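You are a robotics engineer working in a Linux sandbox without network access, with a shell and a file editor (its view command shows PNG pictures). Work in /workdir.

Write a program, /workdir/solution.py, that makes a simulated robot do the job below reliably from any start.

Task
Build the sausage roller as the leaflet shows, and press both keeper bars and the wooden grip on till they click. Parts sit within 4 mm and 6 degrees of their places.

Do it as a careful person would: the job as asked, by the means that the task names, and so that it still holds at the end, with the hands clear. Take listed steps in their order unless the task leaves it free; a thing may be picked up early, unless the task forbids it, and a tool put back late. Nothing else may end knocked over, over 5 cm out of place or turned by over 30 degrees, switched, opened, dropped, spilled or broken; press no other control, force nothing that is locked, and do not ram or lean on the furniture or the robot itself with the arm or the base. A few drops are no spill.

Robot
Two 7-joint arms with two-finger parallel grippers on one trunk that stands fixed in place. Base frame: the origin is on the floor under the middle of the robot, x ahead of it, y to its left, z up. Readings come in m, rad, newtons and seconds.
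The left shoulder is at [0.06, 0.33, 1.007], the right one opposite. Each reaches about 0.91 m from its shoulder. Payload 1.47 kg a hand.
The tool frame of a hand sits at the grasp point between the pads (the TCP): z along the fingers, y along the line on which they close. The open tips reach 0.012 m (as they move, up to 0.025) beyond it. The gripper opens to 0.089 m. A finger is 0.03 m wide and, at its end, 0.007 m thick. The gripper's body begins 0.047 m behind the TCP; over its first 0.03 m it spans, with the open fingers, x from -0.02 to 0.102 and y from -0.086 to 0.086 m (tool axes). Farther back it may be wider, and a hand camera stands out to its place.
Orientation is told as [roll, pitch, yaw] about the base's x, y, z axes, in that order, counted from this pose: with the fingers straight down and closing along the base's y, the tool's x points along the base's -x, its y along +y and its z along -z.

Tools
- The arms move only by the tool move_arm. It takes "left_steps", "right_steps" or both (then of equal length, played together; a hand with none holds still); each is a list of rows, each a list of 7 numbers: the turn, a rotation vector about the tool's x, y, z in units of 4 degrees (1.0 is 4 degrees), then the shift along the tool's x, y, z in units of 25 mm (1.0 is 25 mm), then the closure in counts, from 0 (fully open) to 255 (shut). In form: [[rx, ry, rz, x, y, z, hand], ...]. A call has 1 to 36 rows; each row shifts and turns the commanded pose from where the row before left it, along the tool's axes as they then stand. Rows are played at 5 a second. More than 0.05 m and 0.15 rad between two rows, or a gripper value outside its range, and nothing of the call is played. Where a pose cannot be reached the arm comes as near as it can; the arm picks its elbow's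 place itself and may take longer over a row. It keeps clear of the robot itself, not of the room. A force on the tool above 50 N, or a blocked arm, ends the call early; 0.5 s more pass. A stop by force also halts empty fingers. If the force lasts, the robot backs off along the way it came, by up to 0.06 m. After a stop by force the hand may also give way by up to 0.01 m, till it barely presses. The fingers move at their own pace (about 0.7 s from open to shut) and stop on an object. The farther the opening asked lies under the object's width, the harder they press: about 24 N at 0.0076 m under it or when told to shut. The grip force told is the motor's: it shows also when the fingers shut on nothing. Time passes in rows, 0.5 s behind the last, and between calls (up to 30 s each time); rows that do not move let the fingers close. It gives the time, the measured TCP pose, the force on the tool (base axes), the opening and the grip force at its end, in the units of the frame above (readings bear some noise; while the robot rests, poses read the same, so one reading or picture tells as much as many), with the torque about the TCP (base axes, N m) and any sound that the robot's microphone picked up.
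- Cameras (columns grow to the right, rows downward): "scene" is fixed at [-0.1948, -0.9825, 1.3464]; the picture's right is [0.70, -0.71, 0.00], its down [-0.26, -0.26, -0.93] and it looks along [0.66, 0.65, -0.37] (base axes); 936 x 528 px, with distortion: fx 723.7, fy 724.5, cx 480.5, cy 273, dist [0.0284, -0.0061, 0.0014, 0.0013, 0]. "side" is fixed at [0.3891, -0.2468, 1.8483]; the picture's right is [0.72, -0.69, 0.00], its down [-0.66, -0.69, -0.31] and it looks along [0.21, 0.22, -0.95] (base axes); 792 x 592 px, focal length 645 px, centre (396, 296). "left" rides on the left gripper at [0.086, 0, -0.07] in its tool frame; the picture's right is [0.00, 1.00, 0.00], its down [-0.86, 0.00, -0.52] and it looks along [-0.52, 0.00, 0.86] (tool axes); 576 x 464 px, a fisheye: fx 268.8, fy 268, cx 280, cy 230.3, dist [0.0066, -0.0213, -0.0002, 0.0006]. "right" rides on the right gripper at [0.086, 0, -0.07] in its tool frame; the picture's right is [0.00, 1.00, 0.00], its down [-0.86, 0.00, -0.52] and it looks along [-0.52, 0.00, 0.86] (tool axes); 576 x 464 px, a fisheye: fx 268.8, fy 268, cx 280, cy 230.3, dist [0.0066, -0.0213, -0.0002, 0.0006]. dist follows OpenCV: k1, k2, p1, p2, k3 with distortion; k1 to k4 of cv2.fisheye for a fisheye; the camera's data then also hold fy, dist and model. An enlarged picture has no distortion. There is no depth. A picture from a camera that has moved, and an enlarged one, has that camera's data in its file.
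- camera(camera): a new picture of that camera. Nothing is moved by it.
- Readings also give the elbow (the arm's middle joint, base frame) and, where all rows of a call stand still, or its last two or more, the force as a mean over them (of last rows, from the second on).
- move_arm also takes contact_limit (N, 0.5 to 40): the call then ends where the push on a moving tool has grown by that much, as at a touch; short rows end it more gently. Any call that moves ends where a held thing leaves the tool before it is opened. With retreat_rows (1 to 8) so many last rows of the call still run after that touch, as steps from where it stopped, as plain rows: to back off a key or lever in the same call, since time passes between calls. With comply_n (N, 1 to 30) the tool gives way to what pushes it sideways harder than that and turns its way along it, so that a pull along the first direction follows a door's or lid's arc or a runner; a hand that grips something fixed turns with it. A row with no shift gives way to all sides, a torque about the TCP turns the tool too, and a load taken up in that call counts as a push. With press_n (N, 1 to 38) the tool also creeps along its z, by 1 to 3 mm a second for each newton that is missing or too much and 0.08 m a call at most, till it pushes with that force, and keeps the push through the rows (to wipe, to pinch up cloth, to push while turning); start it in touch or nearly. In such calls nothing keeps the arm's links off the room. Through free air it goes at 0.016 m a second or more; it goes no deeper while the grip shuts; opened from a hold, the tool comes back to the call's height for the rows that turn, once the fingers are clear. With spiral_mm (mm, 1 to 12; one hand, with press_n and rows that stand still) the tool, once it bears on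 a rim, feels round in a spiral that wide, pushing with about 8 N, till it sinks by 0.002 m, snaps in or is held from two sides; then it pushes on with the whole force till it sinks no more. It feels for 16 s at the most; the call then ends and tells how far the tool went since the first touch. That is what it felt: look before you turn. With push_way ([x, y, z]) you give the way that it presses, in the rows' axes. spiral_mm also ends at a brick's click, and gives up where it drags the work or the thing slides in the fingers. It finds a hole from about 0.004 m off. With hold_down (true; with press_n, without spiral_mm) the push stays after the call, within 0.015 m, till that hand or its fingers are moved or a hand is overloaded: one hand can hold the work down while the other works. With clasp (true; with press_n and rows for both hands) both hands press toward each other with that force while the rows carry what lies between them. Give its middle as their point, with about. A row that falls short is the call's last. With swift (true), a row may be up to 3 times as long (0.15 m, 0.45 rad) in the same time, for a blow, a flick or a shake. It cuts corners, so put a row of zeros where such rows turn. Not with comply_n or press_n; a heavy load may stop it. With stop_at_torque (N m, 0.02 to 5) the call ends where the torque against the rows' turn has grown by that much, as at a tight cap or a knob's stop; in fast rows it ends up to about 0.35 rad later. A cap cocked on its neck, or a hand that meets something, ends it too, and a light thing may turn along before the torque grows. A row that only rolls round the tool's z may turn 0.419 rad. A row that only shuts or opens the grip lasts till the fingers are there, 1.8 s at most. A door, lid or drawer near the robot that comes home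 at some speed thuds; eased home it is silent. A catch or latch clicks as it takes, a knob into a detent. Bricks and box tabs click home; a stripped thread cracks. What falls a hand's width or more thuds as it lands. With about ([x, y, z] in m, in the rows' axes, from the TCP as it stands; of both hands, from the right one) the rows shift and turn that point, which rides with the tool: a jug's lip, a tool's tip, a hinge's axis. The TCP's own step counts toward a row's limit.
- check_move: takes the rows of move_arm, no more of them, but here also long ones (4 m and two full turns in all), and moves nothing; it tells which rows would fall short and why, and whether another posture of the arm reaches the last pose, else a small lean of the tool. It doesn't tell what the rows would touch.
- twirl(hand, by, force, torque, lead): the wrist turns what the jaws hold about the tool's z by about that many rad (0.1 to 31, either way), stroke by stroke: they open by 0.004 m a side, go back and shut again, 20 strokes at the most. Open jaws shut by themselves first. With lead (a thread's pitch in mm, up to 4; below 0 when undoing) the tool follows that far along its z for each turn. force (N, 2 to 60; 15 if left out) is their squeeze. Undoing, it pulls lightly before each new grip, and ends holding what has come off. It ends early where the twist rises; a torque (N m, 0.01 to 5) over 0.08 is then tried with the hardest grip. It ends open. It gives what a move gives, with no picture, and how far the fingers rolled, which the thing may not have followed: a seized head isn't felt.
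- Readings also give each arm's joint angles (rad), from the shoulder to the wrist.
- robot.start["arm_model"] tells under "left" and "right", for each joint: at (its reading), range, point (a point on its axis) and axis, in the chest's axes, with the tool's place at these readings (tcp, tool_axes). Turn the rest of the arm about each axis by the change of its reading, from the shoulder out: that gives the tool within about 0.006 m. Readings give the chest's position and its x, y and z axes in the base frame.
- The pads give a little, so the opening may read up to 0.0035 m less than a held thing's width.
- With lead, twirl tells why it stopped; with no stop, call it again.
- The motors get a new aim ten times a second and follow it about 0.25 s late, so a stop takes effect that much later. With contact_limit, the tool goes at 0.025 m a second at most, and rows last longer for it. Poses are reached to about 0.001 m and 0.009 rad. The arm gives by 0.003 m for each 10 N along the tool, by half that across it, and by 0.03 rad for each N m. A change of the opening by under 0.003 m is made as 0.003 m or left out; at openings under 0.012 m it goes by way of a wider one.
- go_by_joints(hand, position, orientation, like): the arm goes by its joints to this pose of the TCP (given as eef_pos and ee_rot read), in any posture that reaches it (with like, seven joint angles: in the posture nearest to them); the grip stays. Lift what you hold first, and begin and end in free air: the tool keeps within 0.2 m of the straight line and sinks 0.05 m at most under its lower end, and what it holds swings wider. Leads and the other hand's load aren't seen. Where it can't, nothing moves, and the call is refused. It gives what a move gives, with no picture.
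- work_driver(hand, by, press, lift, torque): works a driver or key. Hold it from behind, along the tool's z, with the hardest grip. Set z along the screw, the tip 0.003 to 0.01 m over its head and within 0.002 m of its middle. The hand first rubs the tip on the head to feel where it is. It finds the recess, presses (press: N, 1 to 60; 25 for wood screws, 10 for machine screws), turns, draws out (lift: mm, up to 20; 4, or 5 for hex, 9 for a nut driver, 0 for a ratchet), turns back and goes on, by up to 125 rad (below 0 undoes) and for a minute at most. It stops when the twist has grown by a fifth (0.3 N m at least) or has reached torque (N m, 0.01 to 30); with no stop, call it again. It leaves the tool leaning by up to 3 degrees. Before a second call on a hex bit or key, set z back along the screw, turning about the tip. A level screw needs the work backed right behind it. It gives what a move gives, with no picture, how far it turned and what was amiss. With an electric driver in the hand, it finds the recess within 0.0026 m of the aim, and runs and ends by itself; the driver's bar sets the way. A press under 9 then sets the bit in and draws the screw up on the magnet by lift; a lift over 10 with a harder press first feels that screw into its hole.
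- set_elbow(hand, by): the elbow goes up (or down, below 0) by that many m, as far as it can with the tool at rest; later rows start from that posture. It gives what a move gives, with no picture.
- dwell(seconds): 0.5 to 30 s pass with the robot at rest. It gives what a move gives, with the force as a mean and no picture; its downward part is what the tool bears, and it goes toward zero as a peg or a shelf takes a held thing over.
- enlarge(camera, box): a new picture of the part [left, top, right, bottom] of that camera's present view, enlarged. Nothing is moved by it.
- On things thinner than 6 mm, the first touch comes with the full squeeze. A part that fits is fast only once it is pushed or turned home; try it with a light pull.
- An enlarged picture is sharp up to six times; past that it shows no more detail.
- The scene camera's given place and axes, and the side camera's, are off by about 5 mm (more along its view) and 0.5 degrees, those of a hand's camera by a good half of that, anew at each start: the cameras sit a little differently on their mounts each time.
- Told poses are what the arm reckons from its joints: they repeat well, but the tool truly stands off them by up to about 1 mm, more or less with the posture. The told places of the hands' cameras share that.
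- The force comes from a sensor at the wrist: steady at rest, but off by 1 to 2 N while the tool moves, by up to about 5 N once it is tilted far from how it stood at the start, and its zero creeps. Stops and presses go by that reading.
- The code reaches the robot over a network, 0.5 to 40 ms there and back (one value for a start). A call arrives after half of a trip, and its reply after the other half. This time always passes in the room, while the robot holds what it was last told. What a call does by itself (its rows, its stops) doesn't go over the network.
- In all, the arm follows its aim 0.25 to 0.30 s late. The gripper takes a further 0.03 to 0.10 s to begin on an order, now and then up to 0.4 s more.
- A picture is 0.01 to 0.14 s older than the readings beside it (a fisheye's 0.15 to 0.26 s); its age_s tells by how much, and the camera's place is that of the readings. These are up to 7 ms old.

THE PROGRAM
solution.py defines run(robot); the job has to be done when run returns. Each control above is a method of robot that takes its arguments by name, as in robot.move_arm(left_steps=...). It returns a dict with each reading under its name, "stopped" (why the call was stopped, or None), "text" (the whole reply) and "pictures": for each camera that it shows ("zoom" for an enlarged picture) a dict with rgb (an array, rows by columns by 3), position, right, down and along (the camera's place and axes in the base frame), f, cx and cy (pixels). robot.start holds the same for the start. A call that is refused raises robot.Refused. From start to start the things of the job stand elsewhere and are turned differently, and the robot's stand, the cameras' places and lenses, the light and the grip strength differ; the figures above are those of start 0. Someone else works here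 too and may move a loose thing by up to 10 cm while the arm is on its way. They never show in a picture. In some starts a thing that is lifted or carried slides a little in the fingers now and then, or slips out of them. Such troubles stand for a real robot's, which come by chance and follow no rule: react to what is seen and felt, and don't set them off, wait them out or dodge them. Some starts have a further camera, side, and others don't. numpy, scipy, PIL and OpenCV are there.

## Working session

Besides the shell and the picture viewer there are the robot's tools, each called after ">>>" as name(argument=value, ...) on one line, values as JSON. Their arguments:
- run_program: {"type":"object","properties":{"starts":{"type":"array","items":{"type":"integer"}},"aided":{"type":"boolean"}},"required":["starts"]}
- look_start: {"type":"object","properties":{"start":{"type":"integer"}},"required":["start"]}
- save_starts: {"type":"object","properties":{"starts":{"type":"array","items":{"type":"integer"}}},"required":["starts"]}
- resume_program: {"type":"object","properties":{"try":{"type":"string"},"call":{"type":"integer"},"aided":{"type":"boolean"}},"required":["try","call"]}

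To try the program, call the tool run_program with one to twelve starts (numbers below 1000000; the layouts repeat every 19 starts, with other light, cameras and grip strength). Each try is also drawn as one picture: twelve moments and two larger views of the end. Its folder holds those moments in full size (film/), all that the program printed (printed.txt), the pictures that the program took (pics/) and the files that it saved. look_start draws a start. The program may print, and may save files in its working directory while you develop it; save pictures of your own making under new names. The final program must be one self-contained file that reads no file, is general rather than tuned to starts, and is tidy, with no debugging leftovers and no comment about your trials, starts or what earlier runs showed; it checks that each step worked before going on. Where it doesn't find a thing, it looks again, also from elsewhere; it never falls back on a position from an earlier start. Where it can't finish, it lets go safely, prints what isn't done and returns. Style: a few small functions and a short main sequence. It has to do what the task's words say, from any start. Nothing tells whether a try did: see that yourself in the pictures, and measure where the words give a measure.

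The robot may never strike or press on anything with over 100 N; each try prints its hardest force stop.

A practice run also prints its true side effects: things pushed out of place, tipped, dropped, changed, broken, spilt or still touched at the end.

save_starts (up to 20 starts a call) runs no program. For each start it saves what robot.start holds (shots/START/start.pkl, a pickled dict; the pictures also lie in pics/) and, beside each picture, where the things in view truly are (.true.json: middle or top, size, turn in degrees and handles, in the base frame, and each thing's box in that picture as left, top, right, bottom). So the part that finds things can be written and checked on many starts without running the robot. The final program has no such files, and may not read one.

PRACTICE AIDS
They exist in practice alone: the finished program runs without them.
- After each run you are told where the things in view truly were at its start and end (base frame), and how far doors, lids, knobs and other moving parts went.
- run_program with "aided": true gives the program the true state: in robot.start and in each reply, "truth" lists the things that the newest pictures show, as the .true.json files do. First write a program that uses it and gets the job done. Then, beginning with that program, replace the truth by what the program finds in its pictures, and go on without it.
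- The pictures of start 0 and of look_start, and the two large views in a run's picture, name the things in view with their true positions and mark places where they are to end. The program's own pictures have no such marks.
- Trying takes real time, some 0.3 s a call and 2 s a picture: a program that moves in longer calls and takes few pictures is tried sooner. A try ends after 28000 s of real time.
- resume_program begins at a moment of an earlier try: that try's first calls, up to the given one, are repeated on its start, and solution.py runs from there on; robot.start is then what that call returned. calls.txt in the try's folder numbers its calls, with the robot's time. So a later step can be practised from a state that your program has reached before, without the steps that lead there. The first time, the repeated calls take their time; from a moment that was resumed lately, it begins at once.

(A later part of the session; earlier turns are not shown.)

```bash
cd /workdir && cat src/a_geo.py src/b_see.py
```

```text
"""Builds the sausage roller. Lengths are in mm, angles in degrees, poses are 4 x 4 matrices."""
from collections import namedtuple
from contextlib import suppress
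from copy import copy
from functools import cache
from itertools import product
from operator import attrgetter

import cv2
import numpy as np
from numpy.linalg import inv, norm
from scipy.spatial.transform import Rotation

X, Y, Z = np.eye(3)
SIGNS = (-1, 1)
TABLE = 740


# Geometry

def turn(vector):
    return Rotation.from_rotvec(vector, degrees=True).as_matrix()


def pose(at=(0, 0, 0), axes=np.eye(3)):
    T = np.eye(4)
    T[:3, :3], T[:3, 3] = axes, at
    return T


def twist(step):
    """The pose of six numbers: a shift and a rotation vector."""
    return pose(step[:3], turn(step[3:]))


def untwist(T):
    return np.r_[T[:3, 3], Rotation.from_matrix(T[:3, :3]).as_rotvec(degrees=True)]


def spun(vector):
    return pose(axes=turn(vector))


def raised(T, height):
    return pose(height * Z) @ T


def carry(T, points):
    return np.asarray(points, float) @ T[:3, :3].T + T[:3, 3]


def wrap(angle):
    return (angle + 180) % 360 - 180


def bearing(vector):
    return np.degrees(np.arctan2(vector[1], vector[0]))


def heading(T):
    """Level axes that head the way of this pose."""
    return turn(bearing(T[:, 0]) * Z)


def spots(xs, ys):
    return list(product(xs, ys))


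def both(*values):
    return [k * value for value in values for k in SIGNS]


class Shape:
    """A rigid thing: its edges, and the boxes and cylinders that it fills. If it is matt, only its outline shows."""

    def __init__(self, matt=False):
        self.edges, self.cones, self.solids, self.matt = [], [], [], matt

    def line(self, a, b, count):
        a, b = np.array(a, float), np.array(b, float)
        along = np.linspace(0, 1, 2 * count + 1)[1::2, None]
        self.edges.append(np.c_[a + along * (b - a), np.tile((b - a) / norm(b - a), (count, 1))])

    def ring(self, centre, axis, radius, count):
        u, v = np.roll(axis, 1), np.roll(axis, 2)
        angle = np.linspace(0, 2 * np.pi, count, endpoint=False)[:, None]
        self.edges.append(np.c_[centre + radius * (np.cos(angle) * u + np.sin(angle) * v),
                                np.cos(angle) * v - np.sin(angle) * u])

    def solid(self, low, high, axis=None):
        low, high = np.array(low, float), np.array(high, float)
        self.solids.append(((low + high) / 2, abs(high - low) / 2, axis))

    def lathe(self, origin, axis, profile, count):
        """A turned body; the profile lists places along the axis with their radii."""
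        for (s0, r0), (s1, r1) in zip(profile, profile[1:]):
            for k in np.linspace(0, 1, 2 * count + 1)[1::2]:
                self.cones.append([*(origin + (s0 + k * (s1 - s0)) * axis), *axis, r0 + k * (r1 - r0),
                                   (r1 - r0) / (s1 - s0)])
            across = min(r0, r1) * (1 - abs(axis))
            self.solid(origin + s0 * axis - across, origin + s1 * axis + across, axis)

    def outline(self, eye):
        """The edge points that face the eye, silhouettes of round parts included, and their directions."""
        rows = list(self.edges)
        if self.cones:
            centre, axis, radius, slope = np.split(np.array(self.cones), [3, 6, 7], axis=1)
            height = ((eye - centre) * axis).sum(1, keepdims=True)
            out = eye - centre - height * axis
            far = norm(out, axis=1, keepdims=True) + 1e-9
            cos = (radius + slope * height) / far
            for side in (-1, 1):
                ray = (cos * out + side * np.sqrt(np.maximum(1 - cos ** 2, 0)) * np.cross(axis, out)) / far
                rows.append(np.c_[centre + radius * ray, axis + slope * ray][abs(cos[:, 0]) < 1])
        rows = np.vstack(rows)
        rows = rows[~self.hides(eye, rows[:, :3] + 0.3 * self.matt * (rows[:, :3] - eye), -0.15)]
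        return rows[:, :3], rows[:, 3:]

    def hides(self, eye, points, margin):
        """Which of the points lie behind one of the solids."""
        hidden = np.zeros(len(points), bool)
        ray = eye - points + 1e-9
        for centre, half, axis in self.solids:
            start, half = points - centre, half + margin
            ends = np.sort([(-half - start) / ray, (half - start) / ray], axis=0)
            enter, leave = ends[0].max(1), ends[1].min(1)
            if axis is not None:
                flat = 1 - abs(axis)
                a, b, c = ray ** 2 @ flat, start * ray @ flat, start ** 2 @ flat - (half * flat).max() ** 2
                root = np.sqrt(np.maximum(b * b - a * c, 0))
                enter, leave = np.maximum(enter, (-b - root) / a), np.minimum(leave, (-b + root) / a)
            hidden |= np.maximum(enter, 0) < np.minimum(leave, 1)
        return hidden

    def distance(self, points, nearest):
        """How near the nearest of the points comes to the solids, or the given distance if none is nearer."""
        for centre, half, axis in self.solids:
            near = points[(abs(points - centre) < half + nearest).all(1)] - centre
            out = abs(near) - half
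            if axis is not None:
                flat = 1 - abs(axis)
                out = np.c_[out @ abs(axis), norm(near * flat, axis=1) - (half * flat).max()]
            nearest = (norm(np.maximum(out, 0), axis=1) + np.minimum(out.max(1), 0)).min(initial=nearest)
        return nearest


# The things of the kit. A part's x runs along its length; the frame's x points to its tab.

def frame_shape():
    s = Shape()
    for i in SIGNS:
        s.solid([i * 69, -128, 0], [i * 95, 128, 4])
        s.solid([-69, i * 100, 0], [69, i * 128, 4])
        for z in (0, 4):
            s.line([i * 69, -100, z], [i * 69, 100, z], 24)
            s.line([-69, i * 100, z], [69, i * 100, z], 20)
            s.line([-95, i * 128, z], [95, i * 128, z], 20)
            s.line([95, i * 16, z], [146, i * 16, z], 12)
            s.line([146, 0, z], [146, i * 16, z], 5)
            for j in SIGNS:
                s.line([i * 95, j * 20, z], [i * 95, j * 128, z], 12)
    for x, j in product((-82, 82), SIGNS):
        s.solid([x - 6.4, j * 110, 4], [x + 6.4, j * 126, 44])
        s.lathe(np.array([x, j * 118, 0]), Z, [(44, 3), (53, 3)], 4)
        s.ring([x, j * 118, 54], Z, 2, 8)
        for y in (110, 126):
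            s.line([x - 6.4, j * y, 44], [x + 6.4, j * y, 44], 5)
        for k in SIGNS:
            s.solid([x + k * 2.35, j * 100, 4], [x + k * 6.4, j * 110, 42])
            s.line([x + k * 6.4, j * 100, 44], [x + k * 6.4, j * 126, 44], 10)
            s.line([x + k * 3.8, j * 100, 44], [x + k * 3.8, j * 110, 44], 4)
            for y in (100, 126):
                s.line([x + k * 6.4, j * y, 4], [x + k * 6.4, j * y, 44], 8)
    s.solid([95, -16, 0], [146, 16, 4])
    s.lathe(130 * X, Z, [(4, 4.9), (27, 4.9)], 6)
    s.ring([130, 0, 28], Z, 3.9, 12)
    return s


def rail_shape():
    s = Shape()
    s.solid([-109.5, -2, -20], [109.5, 2, 8])
    ends = [-109.5, *(40 * notch + k * 6.5 for notch in range(-2, 3) for k in SIGNS), 109.5]
    for a, b in zip(ends[::2], ends[1::2]):
        s.solid([a, -2, 8], [b, 2, 20])
        for k, x in zip(SIGNS, (a, b)):
            s.line([a, 2 * k, 20], [b, 2 * k, 20], 6)
            s.line([x, -1.5, 20], [x, 1.5, 20], 4)
    for notch, k in product(range(-80, 81, 40), SIGNS):
        s.line([notch - 3.5, 2 * k, 8], [notch + 3.5, 2 * k, 8], 2)
        s.line([notch + 3.5 * k, -1.5, 17], [notch + 3.5 * k, 1.5, 17], 2)
        for j in SIGNS:
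            s.line([notch + 3.5 * k, 2 * j, 8], [notch + 3.5 * k, 2 * j, 17], 2)
    for k in SIGNS:
        s.line([-109.5, 2 * k, -20], [109.5, 2 * k, -20], 12)
        for j in SIGNS:
            s.line([109.5 * j, 2 * k, -20], [109.5 * j, 2 * k, 20], 6)
    return s


def bar_shape():
    """With its bevelled edges the bar looks a little smaller than it is."""
    s = Shape(matt=True)
    s.solid([-125.6, -6.9, -6.9], [125.6, 6.9, 6.9])
    for k, side in product(SIGNS, both(6.9)):
        s.line([-125, 6.9 * k, side], [125, 6.9 * k, side], 25)
        s.line([125.6 * k, -6, side], [125.6 * k, 6, side], 8)
        s.line([125.6 * k, side, -6], [125.6 * k, side, 6], 8)
    return s


def holes_shape():
    """The sides of the two holes in a bar's top."""
    s = Shape()
    for x, y in spots(both(118), both(3.6)):
        s.line([x - 1.5, y, 7], [x + 1.5, y, 7], 8)
    return s


def roller_shape():
    s = Shape()
    s.lathe(0 * X, X, [(-72, 11), (72, 11)], 12)
    for k in SIGNS:
        s.lathe(0 * X, k * X, [(73, 5.5), (78, 5.5)], 5)
        s.lathe(0 * X, k * X, [(79, 3), (90, 3)], 8)
        for along, radius, count in ((73, 10, 24), (78.8, 4.7, 12), (91, 2.2, 8)):
            s.ring(k * along * X, X, radius, count)
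    return s


def grip_shape():
    s = Shape()
    s.lathe(0 * X, X, [(-33, 12), (-21, 12), (-9, 12), (2, 12.9), (13, 14.1), (20, 14.3), (29, 13.2), (33, 5.7)], 5)
    s.ring(-33 * X, X, 12, 32)
    s.ring(29 * X, X, 13.2, 24)
    return s


def tray_shape(half_width, blocks=()):
    s = Shape()
    s.solid([-140, -half_width, 0], [140, half_width, 4])
    for x, y in blocks:
        s.solid([x - 2, y - 6, 4], [x + 2, y + 6, 12])
    for k in SIGNS:
        s.solid([140 * k, -half_width, 0], [137 * k, half_width, 14])
        s.solid([-140, half_width * k, 0], [140, (half_width - 3) * k, 14])
        for inset, z in ((0, 0), (0, 14), (3, 14)):
            x, y = 140 - inset, half_width - inset
            s.line([x * k, -y, z], [x * k, y, z], 20)
            s.line([-x, y * k, z], [x, y * k, z], 20)
    return s


def box_shape(*half):
    s = Shape()
    s.solid(np.negative(half), half)
    return s


def tip_of(width):
    """How far the finger tips reach past the TCP at this opening."""
    return 24.5 - 12.5 * (max(width - 30, 0) / 59) ** 1.5


def hand_shape(width, camera=True, margin=0):
    """The gripper at this opening, in the tool's axes."""
    s, tip = Shape(), tip_of(width)
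    for k in SIGNS:
        for half, thick, back, front in ((16, 7, 42, 0), (9, 13, 60, 10), (18, 36, 75, 40)):
            s.solid([-half, k * width / 2, tip - back], [half, k * (width / 2 + thick), tip - front])
    s.solid([-30, -50, -150], [30, 50, -44])
    s.solid([-60, -25, -125], [-30, 25, -80])
    if camera:
        s.solid([30, -18, -105], [108, 18, -65])
    s.solids = [(centre, half + margin, axis) for centre, half, axis in s.solids]
    return s


SHAPES = {"frame": frame_shape(), "rail": rail_shape(), "bar": bar_shape(), "roller": roller_shape(),
          "grip": grip_shape(), "holes": holes_shape(), "rail tray": tray_shape(130),
          "roller tray": tray_shape(115, spots(range(-117, 118, 26), both(56)))}
HALF_LENGTH = {"frame": 146, "rail": 109.5, "bar": 126, "roller": 91, "grip": 33}
# A part's core is a line, or for a rail a sheet: its half length and half height, and how thick the body is round it.
CORE = {"rail": (105, 17), "bar": (108, 0), "roller": (68, 0), "grip": (25, 0)}
GIRTH = {"rail": 2, "bar": 7, "roller": 11, "grip": 12}
UPRIGHT = turn(-90 * Y)
SEATS = [
    *(("rail", pose([82 * k, 0, 24], turn(90 * Z))) for k in SIGNS),
    *(("roller", pose([0, y, 35])) for y in range(-80, 81, 40)),
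    *(("bar", pose([82 * k, 0, 51], turn(90 * Z))) for k in SIGNS),
    ("grip", pose([130, 0, 37], UPRIGHT)),
]


def ends(kind):
    return np.outer(SIGNS, X) * HALF_LENGTH[kind]


class Thing:
    """A thing at a pose, with how far it may be off and how well pictures bore that out."""

    def __init__(self, kind, T, doubt=None, score=1.0, shape=None):
        self.kind, self.T, self.doubt, self.score, self.shape = kind, T, doubt, score, shape or SHAPES[kind]

    def ends(self):
        return carry(self.T, ends(self.kind))

    def core(self):
        along, up = CORE[self.kind]
        return carry(self.T, list(product(np.linspace(-along, along, 61), [0], np.linspace(-up, up, 1 + up // 2))))

    def distance(self, points, at_most=10):
        return self.shape.distance(carry(inv(self.T), points), at_most)


def overlaps(part, things, gap=-2.5):
    margin, core = max(GIRTH[part.kind] + gap, 1), part.core()
    return any(thing.distance(core, margin) < margin for thing in things)


def clashes(part, things, gap=-2.5):
    """Whether a part cannot be where it seems to be; the grip may, for it goes over a peg."""
    return part.kind != "grip" and overlaps(part, things, gap)


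def sunk(part):
    """How deep a part seems to reach into the table."""
    return TABLE + GIRTH[part.kind] + CORE[part.kind][0] * abs(part.T[2, 0]) - part.T[2, 3]


# Seeing

def peaks_of(rows):
    return rows * (rows >= cv2.dilate(rows, np.ones((1, 3))))


class View:
    """A picture, its camera's pose and the things that may stand in the way."""

    def __init__(self, picture, mount=np.eye(4), screens=()):
        self.data, self.screens = picture, list(screens)
        axes = np.array([picture["right"], picture["down"], picture["along"]]).T
        self.T = pose(1000 * np.array(picture["position"]), Rotation.from_matrix(axes).as_matrix()) @ mount
        self.image = cv2.GaussianBlur(picture["rgb"].astype(np.float32) + 20, (0, 0), 0.8)

    def behind(self, things):
        """The same view with more things in the way."""
        view = copy(self)
        view.screens = self.screens + [(thing.shape, thing.T) for thing in things]
        return view

    def pixels(self, points):
        x, y, z = np.moveaxis(carry(inv(self.T), points), -1, 0)
        lens = self.data
        if lens.get("model") == "fisheye":
            off = np.hypot(x, y) + 1e-9
            angle = np.arctan2(off, z)
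            scale = angle * np.polyval([*lens["dist"][::-1], 1], np.minimum(angle, 1.3) ** 2) / off
        else:
            scale = 1 / np.maximum(z, 1e-3)
        return np.stack([lens["cx"] + lens["f"] * scale * x, lens["cy"] + lens.get("fy", lens["f"]) * scale * y], -1)

    def inside(self, uv):
        lens, (height, width) = self.data, self.image.shape[:2]
        ok = (uv.min(-1) > 3) & (uv[..., 0] < width - 4) & (uv[..., 1] < height - 4)
        if lens.get("model") == "fisheye":
            ok &= norm(uv - [lens["cx"], lens["cy"]], axis=-1) < 1.03 * lens["f"]
        return ok

    def sample(self, uv):
        return cv2.remap(self.image, uv.astype(np.float32), None, cv2.INTER_LINEAR, borderMode=cv2.BORDER_REPLICATE)

    def edges(self, shape, T):
        """The shape's edge points in sight, their normals in the picture and their pixels per mm."""
        eye = self.T[:3, 3]
        points, ways = shape.outline(carry(inv(T), eye))
        points, ways = carry(T, points), ways @ T[:3, :3].T
        uv = self.pixels(points)
        along = self.pixels(points + ways) - uv
        scale = norm(self.pixels(points + self.T[:3, 0]) - uv, axis=1)
        ok = self.inside(uv) & (norm(along, axis=1) > 0.25 * scale)
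        for screen, at in self.screens:
            ok[ok] = ~screen.hides(carry(inv(at), eye), carry(inv(at), points[ok]), 0.3)
        return points[ok], along[ok, ::-1] * [1, -1] / norm(along[ok], axis=1, keepdims=True), scale[ok]

    def flanks(self, points, normal, reach, count):
        """The colours just before and behind so many steps along each point's normal, reach pixels to either side."""
        across = self.pixels(points)[:, None] + np.linspace(-reach, reach, count).T[..., None] * normal[:, None]
        side = (normal[:, ::-1] * [1, -1])[:, None]
        gap = np.maximum(2 * reach / count, 0.75)[:, None, None] * normal[:, None]
        return [sum(self.sample(across + k * side + j * gap) for k in (-2, 0, 2)) for j in SIGNS]

    def contrast(self, points, normal, reach):
        before, behind = self.flanks(points, normal, reach, 25)
        return norm((behind - before) / before.mean(1, keepdims=True), axis=2)

    def offsets(self, points, normal, reach):
        """For each point the way to the likeliest edge along its normal, and how clear that edge is."""
        contrast = self.contrast(points, normal, reach)
        peaks, steps, each = peaks_of(contrast), np.linspace(-1, 1, 25), np.arange(len(points))
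        best = (peaks * np.exp(-2 * steps ** 2))[:, 1:-1].argmax(1) + 1
        low, top, high = (contrast[each, best + k] for k in (-1, 0, 1))
        way = steps[best] + np.clip((low - high) / np.minimum(low - 2 * top + high, -1e-6), -1, 1) / 24
        return way * reach, (np.minimum(peaks[each, best] / 0.08, 1) * (1 - way ** 2)) ** 2

    def leverage(self, T, points, normal):
        """How far the points move along their normals for each of the six numbers of a twist of T."""
        slopes = ((self.pixels(points + np.eye(3)[:, None]) - self.pixels(points)) * normal).sum(2).T @ T[:3, :3]
        return np.c_[slopes, np.radians(np.cross(carry(inv(T), points), slopes))]


LYING = (3, 3, 0.3, 0.1, 0.1, 2.5)
FREE = (3, 3, 3, 2, 2, 2)
PERCHED = (3, 3, 4, 8, 4, 2)
SCORE = attrgetter("score")
GUESSES = np.random.default_rng(0).normal(size=(3000, 6))


def spread_of(kind, spread):
    """The short grip may be turned further than the long parts; the square bar settles on one of its faces."""
    return np.r_[1, 1, 1, {"grip": (3, 3, 3), "bar": (0.3, 1, 1)}.get(kind, (1, 1, 1))] * spread


def vote(views, shape, T, basis, spread):
    """Of many twists about the basis, the one that lays most of the shape's edges on edges of the pictures."""
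    levers, evidence = [np.zeros((1, 6))], [np.zeros((1, 91), "f")]
    for view in views:
        points, normal, scale = view.edges(shape, T)
        if len(points):
            peaks = peaks_of(norm(np.log(np.divide(*view.flanks(points, normal, 15 * scale, 91))), axis=2))
            evidence.append(peaks / (peaks + 0.1))
            levers.append(3 * view.leverage(basis, points, normal) / scale[:, None] * spread)
    levers, evidence, best = np.vstack(levers), np.vstack(evidence), np.zeros((60, 6))
    for width, blur in ((1.3, 5), (0.3, 3), (0.1, 3)):
        guesses = np.repeat(best, len(GUESSES) // len(best), 0) + width * GUESSES
        widened = cv2.blur(cv2.dilate(evidence, np.ones((1, 3))), (blur, 1))
        votes = np.take_along_axis(widened, np.clip(45.5 + levers @ guesses.T, 0, 90).astype(int), 1).sum(0)
        best = guesses[np.argsort(0.5 * (guesses ** 2).sum(1) - votes)[:len(best)]]
    return best[0] * spread


def fit(views, kind, T, spread=LYING, axes=np.eye(3), reach=2.5, mount_spread=None):
    """Lay a thing's edges on the pictures' edges, straying from T by about spread along and about the axes.

    Gives the thing, scored by the share of its edges that were found. With mount_spread the camera is taken
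    to stray on its mount too, and the views are corrected for that.
    """
    shape, basis, cameras = SHAPES[kind], pose(T[:3, 3], axes), [view.T for view in views]
    sigma = np.r_[spread_of(kind, spread), mount_spread or 6 * [1e-4]]
    x, trust = np.zeros(12), sigma ** -2
    for share in () if mount_spread else (1, 0.6, 0.3):
        at = basis @ twist(x[:6])
        x[:6] += vote(views, shape, at @ inv(basis) @ T, at, share * sigma[:6])
    for within in np.geomspace(reach, 0.7, 6):
        at = basis @ twist(x[:6])
        normal_matrix, pull, found = np.diag(trust), -trust * x, [np.zeros(5)]
        for view in views:
            points, normal, scale = view.edges(shape, at @ inv(basis) @ T)
            if len(points):
                offset, clear = view.offsets(points, normal, np.maximum(within * scale, 2))
                rows = np.c_[view.leverage(at, points, normal), -view.leverage(view.T, points, normal)]
                weight = clear / ((0.4 * scale) ** 2 + 1)
                normal_matrix += weight * rows.T @ rows
                pull += weight * offset @ rows
                found.append(clear)
        x += np.linalg.solve(normal_matrix, pull)
        for view, camera in zip(views, cameras):
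            view.T = camera @ twist(x[6:])
    return Thing(kind, basis @ twist(x[:6]) @ inv(basis) @ T, spread, np.concatenate(found).mean())


# The ways a thing may rest: its kind, its pose over the support, and the heights at which its outline shows.
RESTS = [
    ("frame", pose(), (2, 6)),
    ("rail tray", pose(), (12, 16)),
    ("roller tray", pose(), (12, 16)),
    ("rail", pose(20 * Z), (38, 42)),
    ("rail", pose(2 * Z, turn(90 * X)), (2, 5)),
    ("rail", pose(14 * Z, turn(50 * X)), (0, 30)),
    ("bar", pose(7 * Z), (12, 16)),
    ("roller", pose(11 * Z), (2, 20)),
    ("grip", pose(13.3 * Z, turn(-3 * Y)), (4, 22)),
    ("grip", pose(33 * Z, UPRIGHT), (48, 66)),
]
CELL = 1.5


def marks_of(kind, rest):
    """What tells a part beside its outline: paints, each with spots that show it (1) or that do not (-1)."""
    half = 7 + 23 * abs(rest[0, 0])
    return {"roller": [(1, spots(range(-66, 67, 12), [0]), "gleam"), (-1, spots(both(100), both(0, 4)), "gleam"),
                       (1, spots(both(76), both(1.5)), "dark"), (-1, spots(both(76), both(15)), "dark")],
            "bar": [(1, spots(range(-110, 111, 20), both(3)), "black")],
            "grip": [(1, spots(np.linspace(-half, half, 7), both(7)), "red"),
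                     (-1, spots(both(half + 12), both(0, 19)), "red")]}.get(kind, [])


def paints(image):
    """How much each cell of a top view shows each paint, and an edge in each of 16 directions; in per cent."""
    white = np.median(image[image[..., 2] >= np.percentile(image[..., 2], 75)], axis=0)
    red, green, blue = np.moveaxis(image - white, 2, 0)
    bright = image[..., 2] - cv2.medianBlur(np.uint8(40 * image[..., 2]), 25) / 40
    dark = cv2.medianBlur(np.uint8(40 * image[..., 0]), 71) / 40 - image[..., 0]
    maps = {"gleam": cv2.dilate(bright, np.ones((5, 5))) / 0.3, "dark": dark / 0.5,
            "black": np.minimum(dark / 0.4, (0.22 + blue - green) / 0.12),
            "red": np.minimum(red - green - 0.14, red - 2 * green + blue - 0.02) / 0.08}
    maps = {name: np.clip(paint, 0, 1) for name, paint in maps.items()}
    slope = cv2.Sobel(image, -1, 0, 1) + 1j * cv2.Sobel(image, -1, 1, 0)
    grain = -(slope ** 2).sum(2) / ((abs(slope) ** 2).sum(2) + 0.06)
    maps |= {k: (grain * np.exp(-2j * np.pi * k / 16)).real for k in range(16)}
    return {name: np.int16(100 * paint) for name, paint in maps.items()}


def search(view, kind, rest, heights, floor):
    """The likeliest poses of a thing that rests so on a floor, in the stretch of table under a view, with scores."""
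    points, ways = SHAPES[kind].outline(carry(inv(rest), [0.1, 0.1, 900]))
    points, ways = carry(rest, points), ways @ rest[:3, :3].T
    shown = (points[:, 2] > heights[0]) & (points[:, 2] < heights[1]) & (abs(ways[:, 2]) < 0.7)
    groups = [(1, points[shown, :2], np.arctan2(ways[shown, 1], ways[shown, 0])), *marks_of(kind, rest)]
    full = 100 * sum(weight > 0 for weight, _, _ in groups)
    rim, size = int(max(norm(group, axis=1).max() for _, group, _ in groups) / CELL) + 2, 308
    steps = CELL * (np.arange(size + 2 * rim) - size // 2 - rim)
    ground = np.stack(np.meshgrid(710 + steps, view.T[1, 3] + steps, floor + np.mean(heights), indexing="ij"), -1)
    uv = view.pixels(ground[:, :, 0])
    maps = {name: paint * view.inside(uv) for name, paint in paints(np.log(view.sample(uv))).items()}
    best, yaws = np.zeros((size, size), "f"), np.zeros((size, size))
    for yaw in np.arange(0, 360 if kind in ("frame", "rail", "grip") else 180, 90 / rim):
        score = np.zeros_like(best)
        for weight, group, paint in groups:
            cells = np.rint(rim + np.array(group) @ turn(yaw * Z)[:2, :2].T / CELL).astype(int)
            names = [paint] * len(cells) if isinstance(paint, str) else np.rint(16 * (paint / np.pi + yaw / 180)) % 16
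            total = sum(maps[name][i:i + size, j:j + size] for name, (i, j) in zip(names, cells))
            score += np.float32(weight / len(cells) / full) * total
        yaws[score > best] = yaw
        best = np.maximum(best, score)
    found = []
    while len(found) < 10:
        i, j = np.unravel_index(best.argmax(), best.shape)
        found.append((best[i, j], pose([*ground[i + rim, j + rim, 0, :2], floor], turn(yaws[i, j] * Z)) @ rest))
        cv2.ellipse(best, (j, i), (rim // 2, 8), 90 - yaws[i, j], 0, 360, 0, -1)
    return found


STARTS = np.array([6 * [0], 6 * [1], [1, -1, -1, 1, -1, -1], [-1, 1, -1, -1, 1, -1], [-1, -1, 1, -1, -1, 1]])


def refit(views, kind, T, spread):
    """The best of several fits from starts round about T; a rail or grip may also lie the other way round."""
    basis = pose(T[:3, 3], heading(T))
    yaws = (0, 180) if kind == "grip" or kind == "rail" and T[2, 2] < 0.95 else (0,)
    starts = [basis @ twist(step) @ spun(yaw * Z) @ inv(basis) @ T
              for step, yaw in product(STARTS * spread_of(kind, spread), yaws)]
    return max((fit(views, kind, start, spread, heading(T)) for start in starts), key=SCORE)


def look_alikes(part, eye):
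    """Poses that look much the same from the eye: with one end nearer and the other farther, or a rail rolled."""
    for share in (0, *both(0.04, 0.1)):
        rays = (part.ends() - eye) * [[1 - share], [1 + share]]
        rays *= 2 * HALF_LENGTH[part.kind] / norm(rays[1] - rays[0])
        swing = Rotation.align_vectors([rays[1] - rays[0]], [part.T[:3, 0]])[0].as_matrix()
        yield pose(eye + rays.mean(0), swing @ part.T[:3, :3])
    if part.kind == "rail":
        yield from (part.T @ spun(roll * X) for roll in both(30))


def evidence(views, part):
    """How well the views bear a part out: its edges along and across both have to show, and most of it."""
    clear, across = [0], [False]
    for view in views:
        points, normal, scale = view.edges(part.shape, part.T)
        if len(points):
            clear += [*view.offsets(points, normal, np.maximum(0.7 * scale, 2))[1]]
            across += [*(abs(view.leverage(part.T, points, normal)[:, 0]) > 0.5 * scale)]
    shares = (np.bincount(across, clear, 2) + np.mean(clear)) / (np.bincount(across, minlength=2) + 1)
    whole = len(part.shape.outline(carry(inv(part.T), views[0].T[:3, 3]))[0])
    return np.sqrt(shares.prod()) * min(len(clear) / whole + 0.45, 1)


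def shows_cross_edges(view, part):
    """Whether a rail's notches or a roller's ends show as edges that run the right way, as no stray long edge does."""
    points, normal, scale = view.edges(part.shape, part.T)
    if part.kind not in ("rail", "roller") or not len(points):
        return len(points) > 0
    reach, across = np.maximum(0.7 * scale, 2), abs(view.leverage(part.T, points, normal)[:, 0]) > 0.5 * scale
    contrasts = [view.contrast(points, normal @ turn(angle * Z)[:2, :2], reach).max(1) for angle in (0, -45, 45)]
    clear = view.offsets(points, normal, reach)[1] * (np.argmax(contrasts, axis=0) == 0)
    return clear[across].sum() > 0.09 * (across.sum() + 5)


def by_holes(views, T, before):
    """A bar's pose put right by its holes: they tell its top from its sides, and its ends from other edges."""
    T = max((T @ spun(roll * X) for roll in range(0, 360, 90)), key=lambda T: T[:3, 2] @ (views[0].T - T)[:3, 3])
    holes = max((fit(views, "holes", T @ pose(along * X), 6 * [0.1], reach=1) for along in np.arange(-12, 13, 1.5)),
                key=SCORE)
    if holes.score > 0.38:
        T = fit(views, "bar", holes.T, (1, 0.3, 0.05, 0.1, 0.02, 0.3), T[:3, :3]).T
    rolls = (0, 180) if holes.score > 0.38 else both(90)
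    return max((T @ spun(roll * X) for roll in rolls), key=lambda T: T[:3, 2] @ before[:3, 2])


def on_its_face(views, rail, things):
    """A rail that seems a little tilted may lie flat all the same: on the table, or else on a tray or the frame."""
    eye, at = views[0].T[:3, 3], rail.T[:3, 3]
    for height in (TABLE + 2, TABLE + 6):
        T = pose(eye + (at - eye) * (height - eye[2]) / (at - eye)[2], heading(rail.T))
        flat = fit(views, "rail", T @ spun(np.copysign(90, rail.T[2, 1]) * X), LYING, heading(T))
        if not clashes(flat, things):
            return flat if flat.score > rail.score - 0.15 else rail
    return rail


def locate(views, part, things):
    """A loose part as these views show it, whether it lies flat or on one of the things."""
    kind, eye = part.kind, views[0].T[:3, 3]
    seen = perched = refit(views, kind, part.T, part.doubt)
    for _ in range(2):
        perched = max((fit(views, kind, T, PERCHED, heading(T)) for T in look_alikes(perched, eye)), key=SCORE)
        perched = max(perched, refit(views, kind, perched.T, PERCHED), key=SCORE)
    if kind != "frame" and sunk(perched) < max(sunk(seen), 3):
        margin = (0.15 if kind in ("bar", "grip") else 0.06) * (part.doubt != PERCHED and not clashes(seen, things))
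        seen = perched if perched.score > seen.score + margin else seen
    score = evidence(views, seen)
    if kind == "bar" and part.doubt != FREE:
        seen.T = by_holes(views, seen.T, part.T)
    elif kind == "rail" and seen.doubt == PERCHED and abs(seen.T[2, 1]) > 0.94:
        seen = on_its_face(views, seen, things)
    seen.score = max(score, evidence(views, seen))
    return seen
```

```bash
cd /workdir && cat src/c_arm.py src/d_plan.py
```

```text
# The arms

DOWN = np.diag([-1.0, 1.0, -1.0])
CAMERA = pose([86, 0, -70], np.array([[0, 1, 0], [-0.8559, 0, -0.5171], [-0.5171, 0, 0.8559]]).T)
LONGEST = 643
READY = np.radians([0, 0, 0, 130, 0, 30, 0]).tolist()


class Trouble(Exception):
    """A step did not work."""


class NewPlan(Trouble):
    """A closer look has shown that a step has to be planned again."""


def pointing(roll, pitch, yaw):
    """The tool's axes for an orientation as the robot tells it."""
    return Rotation.from_euler("xyz", [roll, pitch, yaw], degrees=True).as_matrix() @ DOWN


def angles_of(T):
    return Rotation.from_matrix(T[:3, :3] @ DOWN).as_euler("xyz", degrees=True)


def camera_over(spot, height, yaw, pitch=25):
    """The tool pose that puts the hand's camera at this height over a spot of the table."""
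    axes = pointing(0, pitch, yaw)
    return pose([*spot, TABLE + height] - axes @ CAMERA[:3, 3], axes)


class Arm:
    def __init__(self, robot, side):
        self.robot, self.side = robot, side
        model = robot.start["arm_model"][side]
        self.shoulder = 1000 * (np.array(robot.start["chest position"]) + model["point"][0])
        self.outward, self.twist_sign = np.sign(self.shoulder[1]), np.sign(model["axis"][6][2])
        self.home = camera_over([620, 350 * self.outward], 340, 180)
        self.closure, self.mount, self.calibrated, self.clicked = 0, np.eye(4), False, False
        self.kind = self.grasp = self.held = self.origin = None
        self.note(robot.start)
        self.aim = self.T

    def note(self, reply):
        def read(name):
            return np.array(reply[f"{self.side}_{name}"])
        self.T = pose(1000 * read("eef_pos"), pointing(*np.degrees(read("ee_rot"))))
        self.width, self.force = 1000 * read("grip_width"), read("force")
        self.joints = np.degrees(read("joint angles"))

    def stretch(self, T):
        """How far from the shoulder the wrist has to stand for this tool pose."""
        way = self.shoulder - T[..., :3, 3] + 247 * T[..., :3, 2]
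        along = (way * T[..., :3, 2]).sum(-1)
        return np.hypot(along, np.sqrt((way ** 2).sum(-1) - along ** 2) - 76)

    def drawn_in(self, T):
        while self.stretch(T) > LONGEST + 4:
            T = pose(0.002 * (self.shoulder - T[:3, 3]) * [1, 1, 0]) @ T
        return T

    def twist_for(self, T):
        """The last joint's angle for this tool pose; 0 has the camera on the far side."""
        return wrap(bearing(T[..., :3, 0].T) - bearing((T[..., :3, 3] - self.shoulder).T))

    def effort(self, T):
        """How awkward these tool poses are; infinite where the arm does not reach."""
        stretch, twist_angle, fingers = self.stretch(T), self.twist_for(T), T[..., :3, 2]
        out = (T[..., :3, 3] - self.shoulder)[..., :2]
        outward = (fingers[..., :2] * out).sum(-1) / norm(out, axis=-1)
        ok = (stretch < LONGEST) & (abs(twist_angle) < 150) & (fingers[..., 2] < -0.5) & (outward > -0.3)
        cost = np.maximum(stretch - 620, 0) / 20 + (twist_angle / 110) ** 2 + 6 * abs(T[..., 2, 1])
        return np.where(ok, cost + 5 * np.maximum(-T[..., 2, 0], 0), np.inf)

    def play(self, poses, rest=0, **options):
        """Run through the poses, then rest for some rows. Gives the reason if the arm stopped early."""
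        poses = [self.aim, *poses]
        steps = [untwist(inv(a) @ b) for a, b in zip(poses, poses[1:])] + rest * [np.zeros(6)]
        rows = [np.r_[step[3:] / 4, step[:3] / 25, self.closure].round(6).tolist() for step in steps]
        for first in range(0, len(rows), 36):
            reply = self.robot.move_arm(**{f"{self.side}_steps": rows[first:first + 36]}, **options)
            self.note(reply)
            self.clicked |= any(word in str(reply.get("heard")) for word in ("snap", "click"))
            if reply["stopped"]:
                break
        self.aim = self.T if reply["stopped"] else poses[-1] @ twist(untwist(inv(poses[-1]) @ self.T) / 2)
        return reply["stopped"]

    def move(self, *targets, step=35, **options):
        """Go through the targets in straight lines, drawn in where the arm is too short."""
        poses, here, twist_angle = [], self.aim, self.twist_sign * self.joints[6]
        for target in targets:
            a, b = angles_of(here), angles_of(target)
            swing = bearing(target[:3, 3] - self.shoulder) - bearing(here[:3, 3] - self.shoulder)
            about = self.twist_for(target) - twist_angle + swing
            change = np.r_[b[:2] - a[:2], about + wrap(b[2] - a[2] - about)]
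            way = target[:3, 3] - here[:3, 3]
            count = int(max(norm(way) / step, abs(change).sum() / 7.5)) + 1
            for k in np.arange(1, count + 1) / count:
                T = pose(here[:3, 3] + k * way, pointing(*(a + k * change)))
                poses.append(self.drawn_in(T) if k < 1 else T)
            here, twist_angle = target, self.twist_for(target)
        return self.play(poses, **options)

    def go(self, *targets, **options):
        """A move that has to arrive."""
        stopped = self.move(*targets, **options)
        if not stopped and norm((self.T - targets[-1])[:3, 3]) > 3:
            self.play([], rest=2)
            self.aim = self.T
            stopped = self.move(targets[-1], step=10, rest=3, contact_limit=8)
        if stopped or norm((self.T - targets[-1])[:3, 3]) > 5:
            raise Trouble(f"the {self.side} arm did not arrive ({stopped})")

    def settle(self, target, points, within=0.7):
        """Go to a pose and trim it till these points of the held thing stand plumb with their places."""
        for attempt in range(6):
            self.go(target, step=10, rest=2, contact_limit=8)
            if norm((carry(self.T, points) - carry(target, points))[:, :2], axis=1).max() < within + 0.1 * attempt:
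                break

    def travel(self, target, height, **options):
        """Go to a pose by way of at least this height over the table."""
        level = max(TABLE + height, min(self.aim[2, 3], target[2, 3]))
        corners = [self.drawn_in(raised(T, level - T[2, 3])) for T in (self.aim, target) if T[2, 3] < level - 1]
        self.go(*corners, target, **options)

    def park(self):
        """Go home with open fingers, and unwind the shoulder there."""
        def away():
            return norm(untwist(inv(self.home) @ self.T)) > 5
        if away():
            self.go(self.drawn_in(raised(self.aim, max(TABLE + 150 - self.aim[2, 3], 0))))
            self.open_to(89.9)
            with suppress(Trouble):
                self.go(self.home, rest=3)
        if away() or abs(self.joints[2]) > 40:
            self.note(self.robot.go_by_joints(hand=self.side, position=(self.home[:3, 3] / 1000).tolist(),
                                              orientation=np.radians(angles_of(self.home)).tolist(), like=READY))
            self.aim = self.T
            self.go(self.home, rest=3)

    def open_to(self, width):
        self.closure = float(np.clip((89.9 - width) / 0.352, 0, 255))

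    def holds(self):
        return self.width > 89.9 - 0.352 * self.closure + 1.5

    def grip(self, width):
        self.open_to(width)
        return self.play([], rest=2)

    def look(self, screens=(), around=None, size=None):
        """A picture of the hand's camera: whole, or enlarged to size mm round a point."""
        if around is None:
            picture = self.robot.camera(camera=self.side)["pictures"][self.side]
        else:
            lens = View(self.robot.start["pictures"][self.side])
            lens.T = self.T @ CAMERA @ self.mount
            half = lens.data["f"] * np.arctan(size / 2 / norm(around - lens.T[:3, 3]))
            limit = np.array(lens.image.shape[1::-1])
            middle = np.clip(lens.pixels(around), half, limit - half)
            box = np.clip([middle - half, middle + half], 0, limit).ravel().tolist()
            picture = self.robot.enlarge(camera=self.side, box=box)["pictures"]["zoom"]
        return View(picture, self.mount, [(hand_shape(self.width, camera=False), self.T)]).behind(screens)


# Choosing grasps

@cache
def hand_points(width):
    """Points that fill the gripper and its camera."""
    points = []
    for centre, half, _ in hand_shape(width).solids:
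        gap = 4 if half.min() < 8 else 9
        points += product(*(np.linspace(c - h, c + h, int(2 * h / gap) + 2) for c, h in zip(centre, half)))
    return np.array(points)


def clearance(T, width, things):
    """How near the hand, so placed and opened, comes to the table or one of the things."""
    points = carry(T, hand_points(width))
    low = points[points[:, 2] < TABLE + 110]
    distances = [thing.distance(points if thing.kind == "hand" else low)
                 for thing in things if norm((thing.T - T)[:3, 3]) < 330]
    return min([points[:, 2].min() - TABLE, *distances])


# The holds on each thing: a cost, the side from which the hand comes, the width between the pads, and where
# along the thing, how deep and at what lean the pads may take it; the first of each is liked best.
# The depth is that of the pads' foremost corner past the thing's middle.
HOLDS = {
    "rail": [(0, pose(), 4, (0, *both(15, 30, 45, 60, 75)), (10, 6), (20, 10, 0, 30, 40)),
             *((0, spun(roll * X), 40, (0, *both(20, 40, 55, 70, 85)), (0, -1.5), (0, 10, 20)) for roll in both(90))],
    "bar": [(0, spun(roll * X), 14, (0, *both(20, 40, 60, 80)), (3.5, 1), (25, 15, 35, 0)) for roll in (0, 90, 180)],
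    "roller": [(0, pose(), 22, (0, *both(20, 40)), (7, 5, 3, 1.5), (0, 10, 20, 30)),
               (20, pose(), 22, (0,), (0, -1.5, -3), (0,))],
    "grip": [(0, pose(), 24, (-17, -22), (9, 6, 3), (0, 15, 30)),
             (0, spun(90 * Y), 28.5, (0,), (-5, -7, -9), (0, 10, 20, 30)),
             (5, spun(90 * Z), 66, (0, *both(6)), (7,), (0, 15)),
             (8, spun(90 * Z), 66, (0,), (0, -2, -4, -5.5), (0,))],
    "frame": [(0, pose([130, 0, 16], turn(yaw * Z)), 9.8, (0,), (8,), (0, 15, 30)) for yaw in (0, 45, 90, 135)],
}


def shows_end(grasp):
    """Whether the camera sees the far end of a bar held so; nothing else tells where along it the fingers are."""
    _, down, along = carry(inv(grasp @ CAMERA), ends("bar")).T
    return (down > -along).all()


@cache
def grasps(kind, roll=0):
    """The ways to hold a thing: a cost, the tool's pose in the thing's axes and the width between the pads.

    A rail that leans, rolled by so much, may also be taken from straight above by its upper and lower edges.
    """
    ways, (width, height) = [], abs(turn(roll * X)[1:, 1:]) @ [4, 40]
    leaning = [(3, spun(-roll * X), width, (0, *both(25, 50, 75)), (height / 2 - 2, height / 2 - 3.5), (0, 10))]
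    for base, side, width, alongs, depths, leans in HOLDS[kind] + leaning * (5 < abs(abs(roll) - 90) < 40):
        for along, depth, lean, end in product(alongs, depths, leans, (0, 180)):
            T = pose([0, 0, 16 * np.sin(np.radians(lean)) - depth], pointing(0, lean, 180)) @ pose(-tip_of(width) * Z)
            cost = abs((along - alongs[0]) / 22) ** 1.6 + (depths[0] - depth) ** 2 / 5 + abs(lean - leans[0]) / 15
            T = side @ pose(along * X) @ spun(end * Z) @ T
            ways.append((base + cost + 3 * (kind == "bar" and not shows_end(T)), T, width))
    return sorted(ways, key=lambda way: way[0])


@cache
def likenesses(kind):
    """The turns of a thing that make no difference."""
    rolls = range(0, 360, 5) if kind in ("roller", "grip") else [0]
    yaws = [0] if kind in ("grip", "frame") else [0, 180]
    return np.array([spun(yaw * Z) @ spun(roll * X) for yaw, roll in product(yaws, rolls)])


def stance(poses, efforts, width, things, gaps, limit):
    """The cheapest of these tool poses at a part that has room: its cost, the pose and the opening."""
    best = limit, None, None
    for index in np.argsort(efforts)[:12]:
        T = poses[index]
        if efforts[index] >= best[0]:
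            break
        if (shut := clearance(T, width, things)) > 1:
            for gap in gaps:
                room = min(gap, shut, clearance(T, width + 2 * gap, things))
                cost = efforts[index] + max(4 - room, 0) ** 2 / 2
                if room > 1 and cost < best[0] and clearance(T @ pose(-15 * Z), width + 2 * gap, things) > 1:
                    best = cost, T, width + 2 * gap
                if room == min(gap, shut):
                    break
    return best


Transfer = namedtuple("Transfer", "cost arm goal take opening give release width waiting")


def plan_transfer(arms, part, goal, things, holding=(), waiting=(), limit=20, ways=None):
    """The cheapest way to bring a part to a goal in one grasp, clear of a hand that holds it or waits for it."""
    best, roll = None, round(bearing(part.T[2, [2, 1]])) if part.kind == "rail" else 0
    for (cost, grasp, width), arm in product(ways or grasps(part.kind, roll), arms):
        if cost >= limit:
            break
        takes, gives = (T @ likenesses(part.kind) @ grasp for T in (part.T, goal))
        taking, giving = arm.effort(takes), arm.effort(gives)
        take = stance(takes, taking, width, [*things, *holding], (8, 5, 2.5), limit - cost - giving.min())
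        if take[1] is not None:
            give = stance(gives, giving, width, [*things, *waiting], (4, 2.5), limit - cost - take[0])
            if give[1] is not None:
                best = Transfer(cost + take[0] + give[0], arm, goal, *take[1:], *give[1:], width, waiting)
                limit = best.cost - 0.3
    return best


def meetings(part, taker, goal):
    """Poses in the air at which a hand may take a part over: lengthwise to it, or with the goal's top toward it."""
    top_up = UPRIGHT if part.kind == "grip" else turn(-90 * taker.outward * round(goal[2, 1]) * X)
    for x, share, axes in product((640, 580), (1, 0), (turn(90 * Z), turn(-45 * taker.outward * X))):
        yield pose([x, share * np.clip(part.T[1, 3], -200, 200), TABLE + 110], axes @ top_up)


def plan_hand_over(giver, taker, part, goal, things):
    """The giver's transfer in a cheap pair of transfers by way of a meeting."""
    best, limit = None, 35
    for meeting in meetings(part, taker, goal):
        alone = limit > 10 and plan_transfer([giver], part, meeting, things)
        for way in grasps(part.kind) if alone else ():
            second = plan_transfer([taker], Thing(part.kind, meeting), goal, things, ways=[way],
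                                   limit=min(limit - alone.cost, 20))
            if second:
                waiting = [Thing("hand", second.take, shape=hand_shape(second.width + gap, margin=margin))
                           for gap, margin in ((20, 6), (0, 3))]
                if first := plan_transfer([giver], part, meeting, things, waiting=waiting, limit=limit - second.cost):
                    best, limit = first, first.cost + second.cost - 1
    return best


def plan_route(arms, part, goal, things):
    """The first transfer on a part's way: straight to the goal, or to where the other hand takes it over."""
    plan = plan_transfer(arms, part, goal, things)
    for giver, taker in (arms, arms[::-1]):
        if not plan and plan_transfer([giver], part, part.T, things):
            plan = plan_hand_over(giver, taker, part, goal, things)
    return plan
```

```bash
cd /workdir && cat src/e_find.py
```

```text
# Finding things

PARTS = ("rail", "roller", "bar", "grip")
# The scores from which a thing is worth a closer look, and from which it is surely there.
LIKELY = {"frame": 0.35, "rail tray": 0.6, "roller tray": 0.6, "rail": 0.38, "bar": 0.5, "roller": 0.45, "grip": 0.5}
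SURE = {"frame": 0.6, "rail": 0.62, "bar": 0.82, "roller": 0.57, "grip": 0.6}
LIFTS = (10, 20, 30, 40, 50)


class Bench:
    """What is known of the things on the table."""

    def __init__(self, robot):
        self.arms = [Arm(robot, "left"), Arm(robot, "right")]
        self.frame, self.surveys, self.surveyed, self.drawn_near = None, 0, False, False
        self.trays, self.loose, self.filled, self.snags, self.doubted = [], [], [], [], []

    def seated(self, seat):
        return Thing(SEATS[seat][0], self.frame.T @ SEATS[seat][1])

    def built(self):
        return [self.frame, *map(self.seated, self.filled)]

    def things(self, but=None):
        return [thing for thing in self.built() + self.trays + self.loose + self.snags if thing is not but]

    def hands(self, but):
        return [Thing("hand", arm.T, shape=hand_shape(arm.width)) for arm in self.arms if arm is not but]

    def missing(self, *kinds):
        return [seat for seat, (kind, _) in enumerate(SEATS) if kind in kinds and seat not in self.filled]

    def due(self):
        """The kind of part that the leaflet asks for next."""
        return SEATS[self.missing(*PARTS)[0]][0]

    def sure(self, *kinds):
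        return [part for part in self.loose if part.kind in kinds and part.score > SURE[part.kind]]

    def lacks(self, kind):
        return len(self.sure(kind)) < len(self.missing(kind))

    def support(self, spot):
        """The height of the table or tray floor at a spot."""
        return TABLE + 4 * any(tray.distance(np.array([[spot[0], spot[1], TABLE + 2]])) < 0 for tray in self.trays)

    def add(self, part):
        """Note a part that was seen; of those that exclude each other, or are too many, the surest stay."""
        for seat in self.missing("rail", "roller"):
            if part.kind == SEATS[seat][0] and part.score > SURE[part.kind] and apart(part, self.seated(seat)) < 4:
                return self.filled.append(seat)
        part.score -= 0.03 * (part.doubt == PERCHED) + 0.07 * sum(apart(part, other) < 12 for other in self.doubted)
        parts, self.loose = sorted([*self.loose, part], key=lambda part: SURE[part.kind] - part.score), []
        for part in parts:
            room = sum(other.kind == part.kind for other in self.loose) < len(self.missing(part.kind))
            if room and not clashes(part, self.built() + self.loose):
                self.loose.append(part)


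def apart(a, b, view=None):
    """How far the ends of two parts of a kind lie from each other, in space or in a view's pixels."""
    p, q = (view.pixels(part.ends()) if view else part.ends() for part in (a, b))
    return min(norm(p - q[::k], axis=1).max() for k in SIGNS) if a.kind == b.kind else np.inf


def rests_on(part, things):
    """Whether both halves of a part, or one of the grip, lie low or on one of the things, and none in the table."""
    reach, pieces = GIRTH[part.kind] + 6, np.array_split(part.core(), 7)
    borne = [half[:, 2].min() < TABLE + 22 + reach or any(thing.distance(half, reach) < reach for thing in things)
             for half in (np.vstack(pieces[:3]), np.vstack(pieces[4:]))]
    return (any if part.kind == "grip" else all)(borne) and sunk(part) < 5


def detect(bench, view, kind, lifts=(0,)):
    """What looks like a thing of this kind on the table under a view, or so high above it; the surest first."""
    found, eye = [], view.T[:3, 3]
    for (_, rest, heights), lift in product([rest for rest in RESTS if rest[0] == kind], lifts):
        for score, T in search(view, kind, rest, heights, TABLE + 2 + lift):
            if score > LIKELY[kind]:
                rise = 0 if lift else (bench.support(T[:, 3]) if kind in PARTS else TABLE) - TABLE - 2
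                T = pose(rise * (eye - T[:3, 3]) / (eye - T[:3, 3])[2]) @ T
                found.append(fit([view], kind, T, PERCHED if lift else LYING, heading(T)))
                found[-1].score = (found[-1].score + score) / 2
    return sorted((thing for thing in found if thing.score > LIKELY[kind]), key=SCORE, reverse=True)


def scan(bench, arm, T, kinds, lifts):
    """Look over the table from a tool pose for the parts that are lacking, at each through a closer picture."""
    arm.travel(T, 150, rest=3)
    view = arm.look(bench.built())
    for kind in filter(bench.lacks, kinds):
        tried = []
        for part in detect(bench, view, kind, lifts):
            known = bench.built() + bench.sure(*PARTS)
            if bench.lacks(kind) and len(tried) < 4 + len(bench.missing(kind)) and not clashes(part, known, -6):
                if all(apart(part, other, view) > 9 for other in known + tried):
                    tried.append(part)
                    closer = arm.look(known, part.T[:3, 3], 2.2 * HALF_LENGTH[kind] + 40)
                    part = locate([closer], part, known + bench.trays + bench.snags)
                    likely = part.score > SURE[kind] - 0.15 and shows_cross_edges(closer, part)
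                    if likely and rests_on(part, bench.things()):
                        bench.add(part)


def over_middle(arm):
    return camera_over([600, 20 * arm.outward], 320, 180 - 30 * arm.outward)


def level(T):
    return pose([*T[:2, 3], TABLE], heading(T))


def find_frame(bench, arm):
    """Look for the frame from over the middle of the table, then from each side."""
    for shift in (0, 150, -120):
        arm.travel(pose(shift * arm.outward * Y) @ over_middle(arm), 150, rest=3)
        view = arm.look()
        frames = []
        for frame in detect(bench, view, "frame")[:3] + [bench.frame] * bool(bench.frame):
            screened = view.behind(Thing(SEATS[seat][0], frame.T @ SEATS[seat][1]) for seat in bench.filled)
            frames.append(refit([screened], "frame", level(frame.T), LYING if arm.calibrated else FREE))
        frame = max(frames, key=SCORE, default=None)
        if frame and frame.score > 0.55:
            bench.frame = Thing("frame", level(frame.T), LYING)
            return view
    raise Trouble("the frame was not found")


def calibrate(bench, arm):
    """Find how the hand's camera sits on its mount, from four different views of the frame."""
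    views = [arm.look(), find_frame(bench, arm)]
    for yaw in (-120, 60):
        spot = bench.frame.T[:2, 3] + [-50, 40 * arm.outward]
        arm.go(pose([min(spot[0], 630), spot[1], TABLE + 190], pointing(0, 0, 180 + yaw * arm.outward)), rest=3)
        views.append(arm.look())
    arm.park()
    told = views[0].T
    for reach in (14, 14, 8, 4):
        frame = fit(views, "frame", bench.frame.T, (9, 9, 0.01, 0.01, 0.01, 3), reach=reach,
                    mount_spread=(3, 3, 4, 0.3, 0.3, 0.3))
        bench.frame.T = frame.T
    if frame.score < 0.6:
        raise Trouble(f"the {arm.side} camera could not be calibrated")
    arm.mount, arm.calibrated = inv(told) @ views[0].T, True


def find_trays(bench):
    """One tray stands on each side; which is which shows by their sizes."""
    views = [arm.look() for arm in bench.arms]
    sides = [[tray for kind in ("rail tray", "roller tray") for tray in detect(bench, view, kind)] for view in views]
    pairs = [pair for pair in product(*sides) if pair[0].kind != pair[1].kind]
    bench.trays = list(max(pairs, key=lambda pair: pair[0].score + pair[1].score, default=bench.trays))


def review_rollers(bench, arm):
    """Till a bar keeps them down, a falling part may knock rollers out of their notches."""
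    for seat in bench.filled[:]:
        if SEATS[seat][0] == "roller" and len(bench.missing("bar")) == 2:
            roller = bench.seated(seat)
            view = arm.look(bench.built()[:3], roller.T[:3, 3], 230)
            if evidence([view], fit([view], "roller", roller.T, 6 * [0.6])) < 0.5:
                bench.filled.remove(seat)


def survey(bench):
    """Find the frame, the trays and the loose parts afresh, and hunt for those that are due if any are lacking."""
    left, right = bench.arms
    for arm in bench.arms:
        if not arm.calibrated:
            calibrate(bench, arm)
    find_trays(bench)
    find_frame(bench, left)
    review_rollers(bench, left)
    bench.loose, due = [], [bench.due()]
    first = [(left, left.home), (right, right.home), (left, over_middle(left))]
    others = [(right, pose([60, -80, 0]) @ over_middle(right)), (left, pose([60, 130, 0]) @ over_middle(left)),
              *((arm, pose([40, 180 * arm.outward, 0]) @ arm.home) for arm in bench.arms)]
    others = [(arm, pose(50 * turn(137 * bench.surveys * Z) @ X) @ T) for arm, T in others]
    for places, kinds, lifts in ((first, PARTS, [0]), (first[::-1], due, LIFTS), (others, due, [0, *LIFTS])):
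        for arm, T in places:
            if any(map(bench.lacks, kinds)):
                bench.arms[arm is left].park()
                scan(bench, arm, arm.drawn_in(T), kinds, lifts)
    if not bench.snags:
        bench.snags = [Thing("holder", rail.T @ pose([x, 0, -11]), shape=box_shape(6, 6, 9))
                       for rail in bench.sure("rail") for x in both(71) if rail.T[2, 2] > 0.95]
    for arm in bench.arms:
        arm.park()
    bench.surveys, bench.surveyed = bench.surveys + 1, True
```

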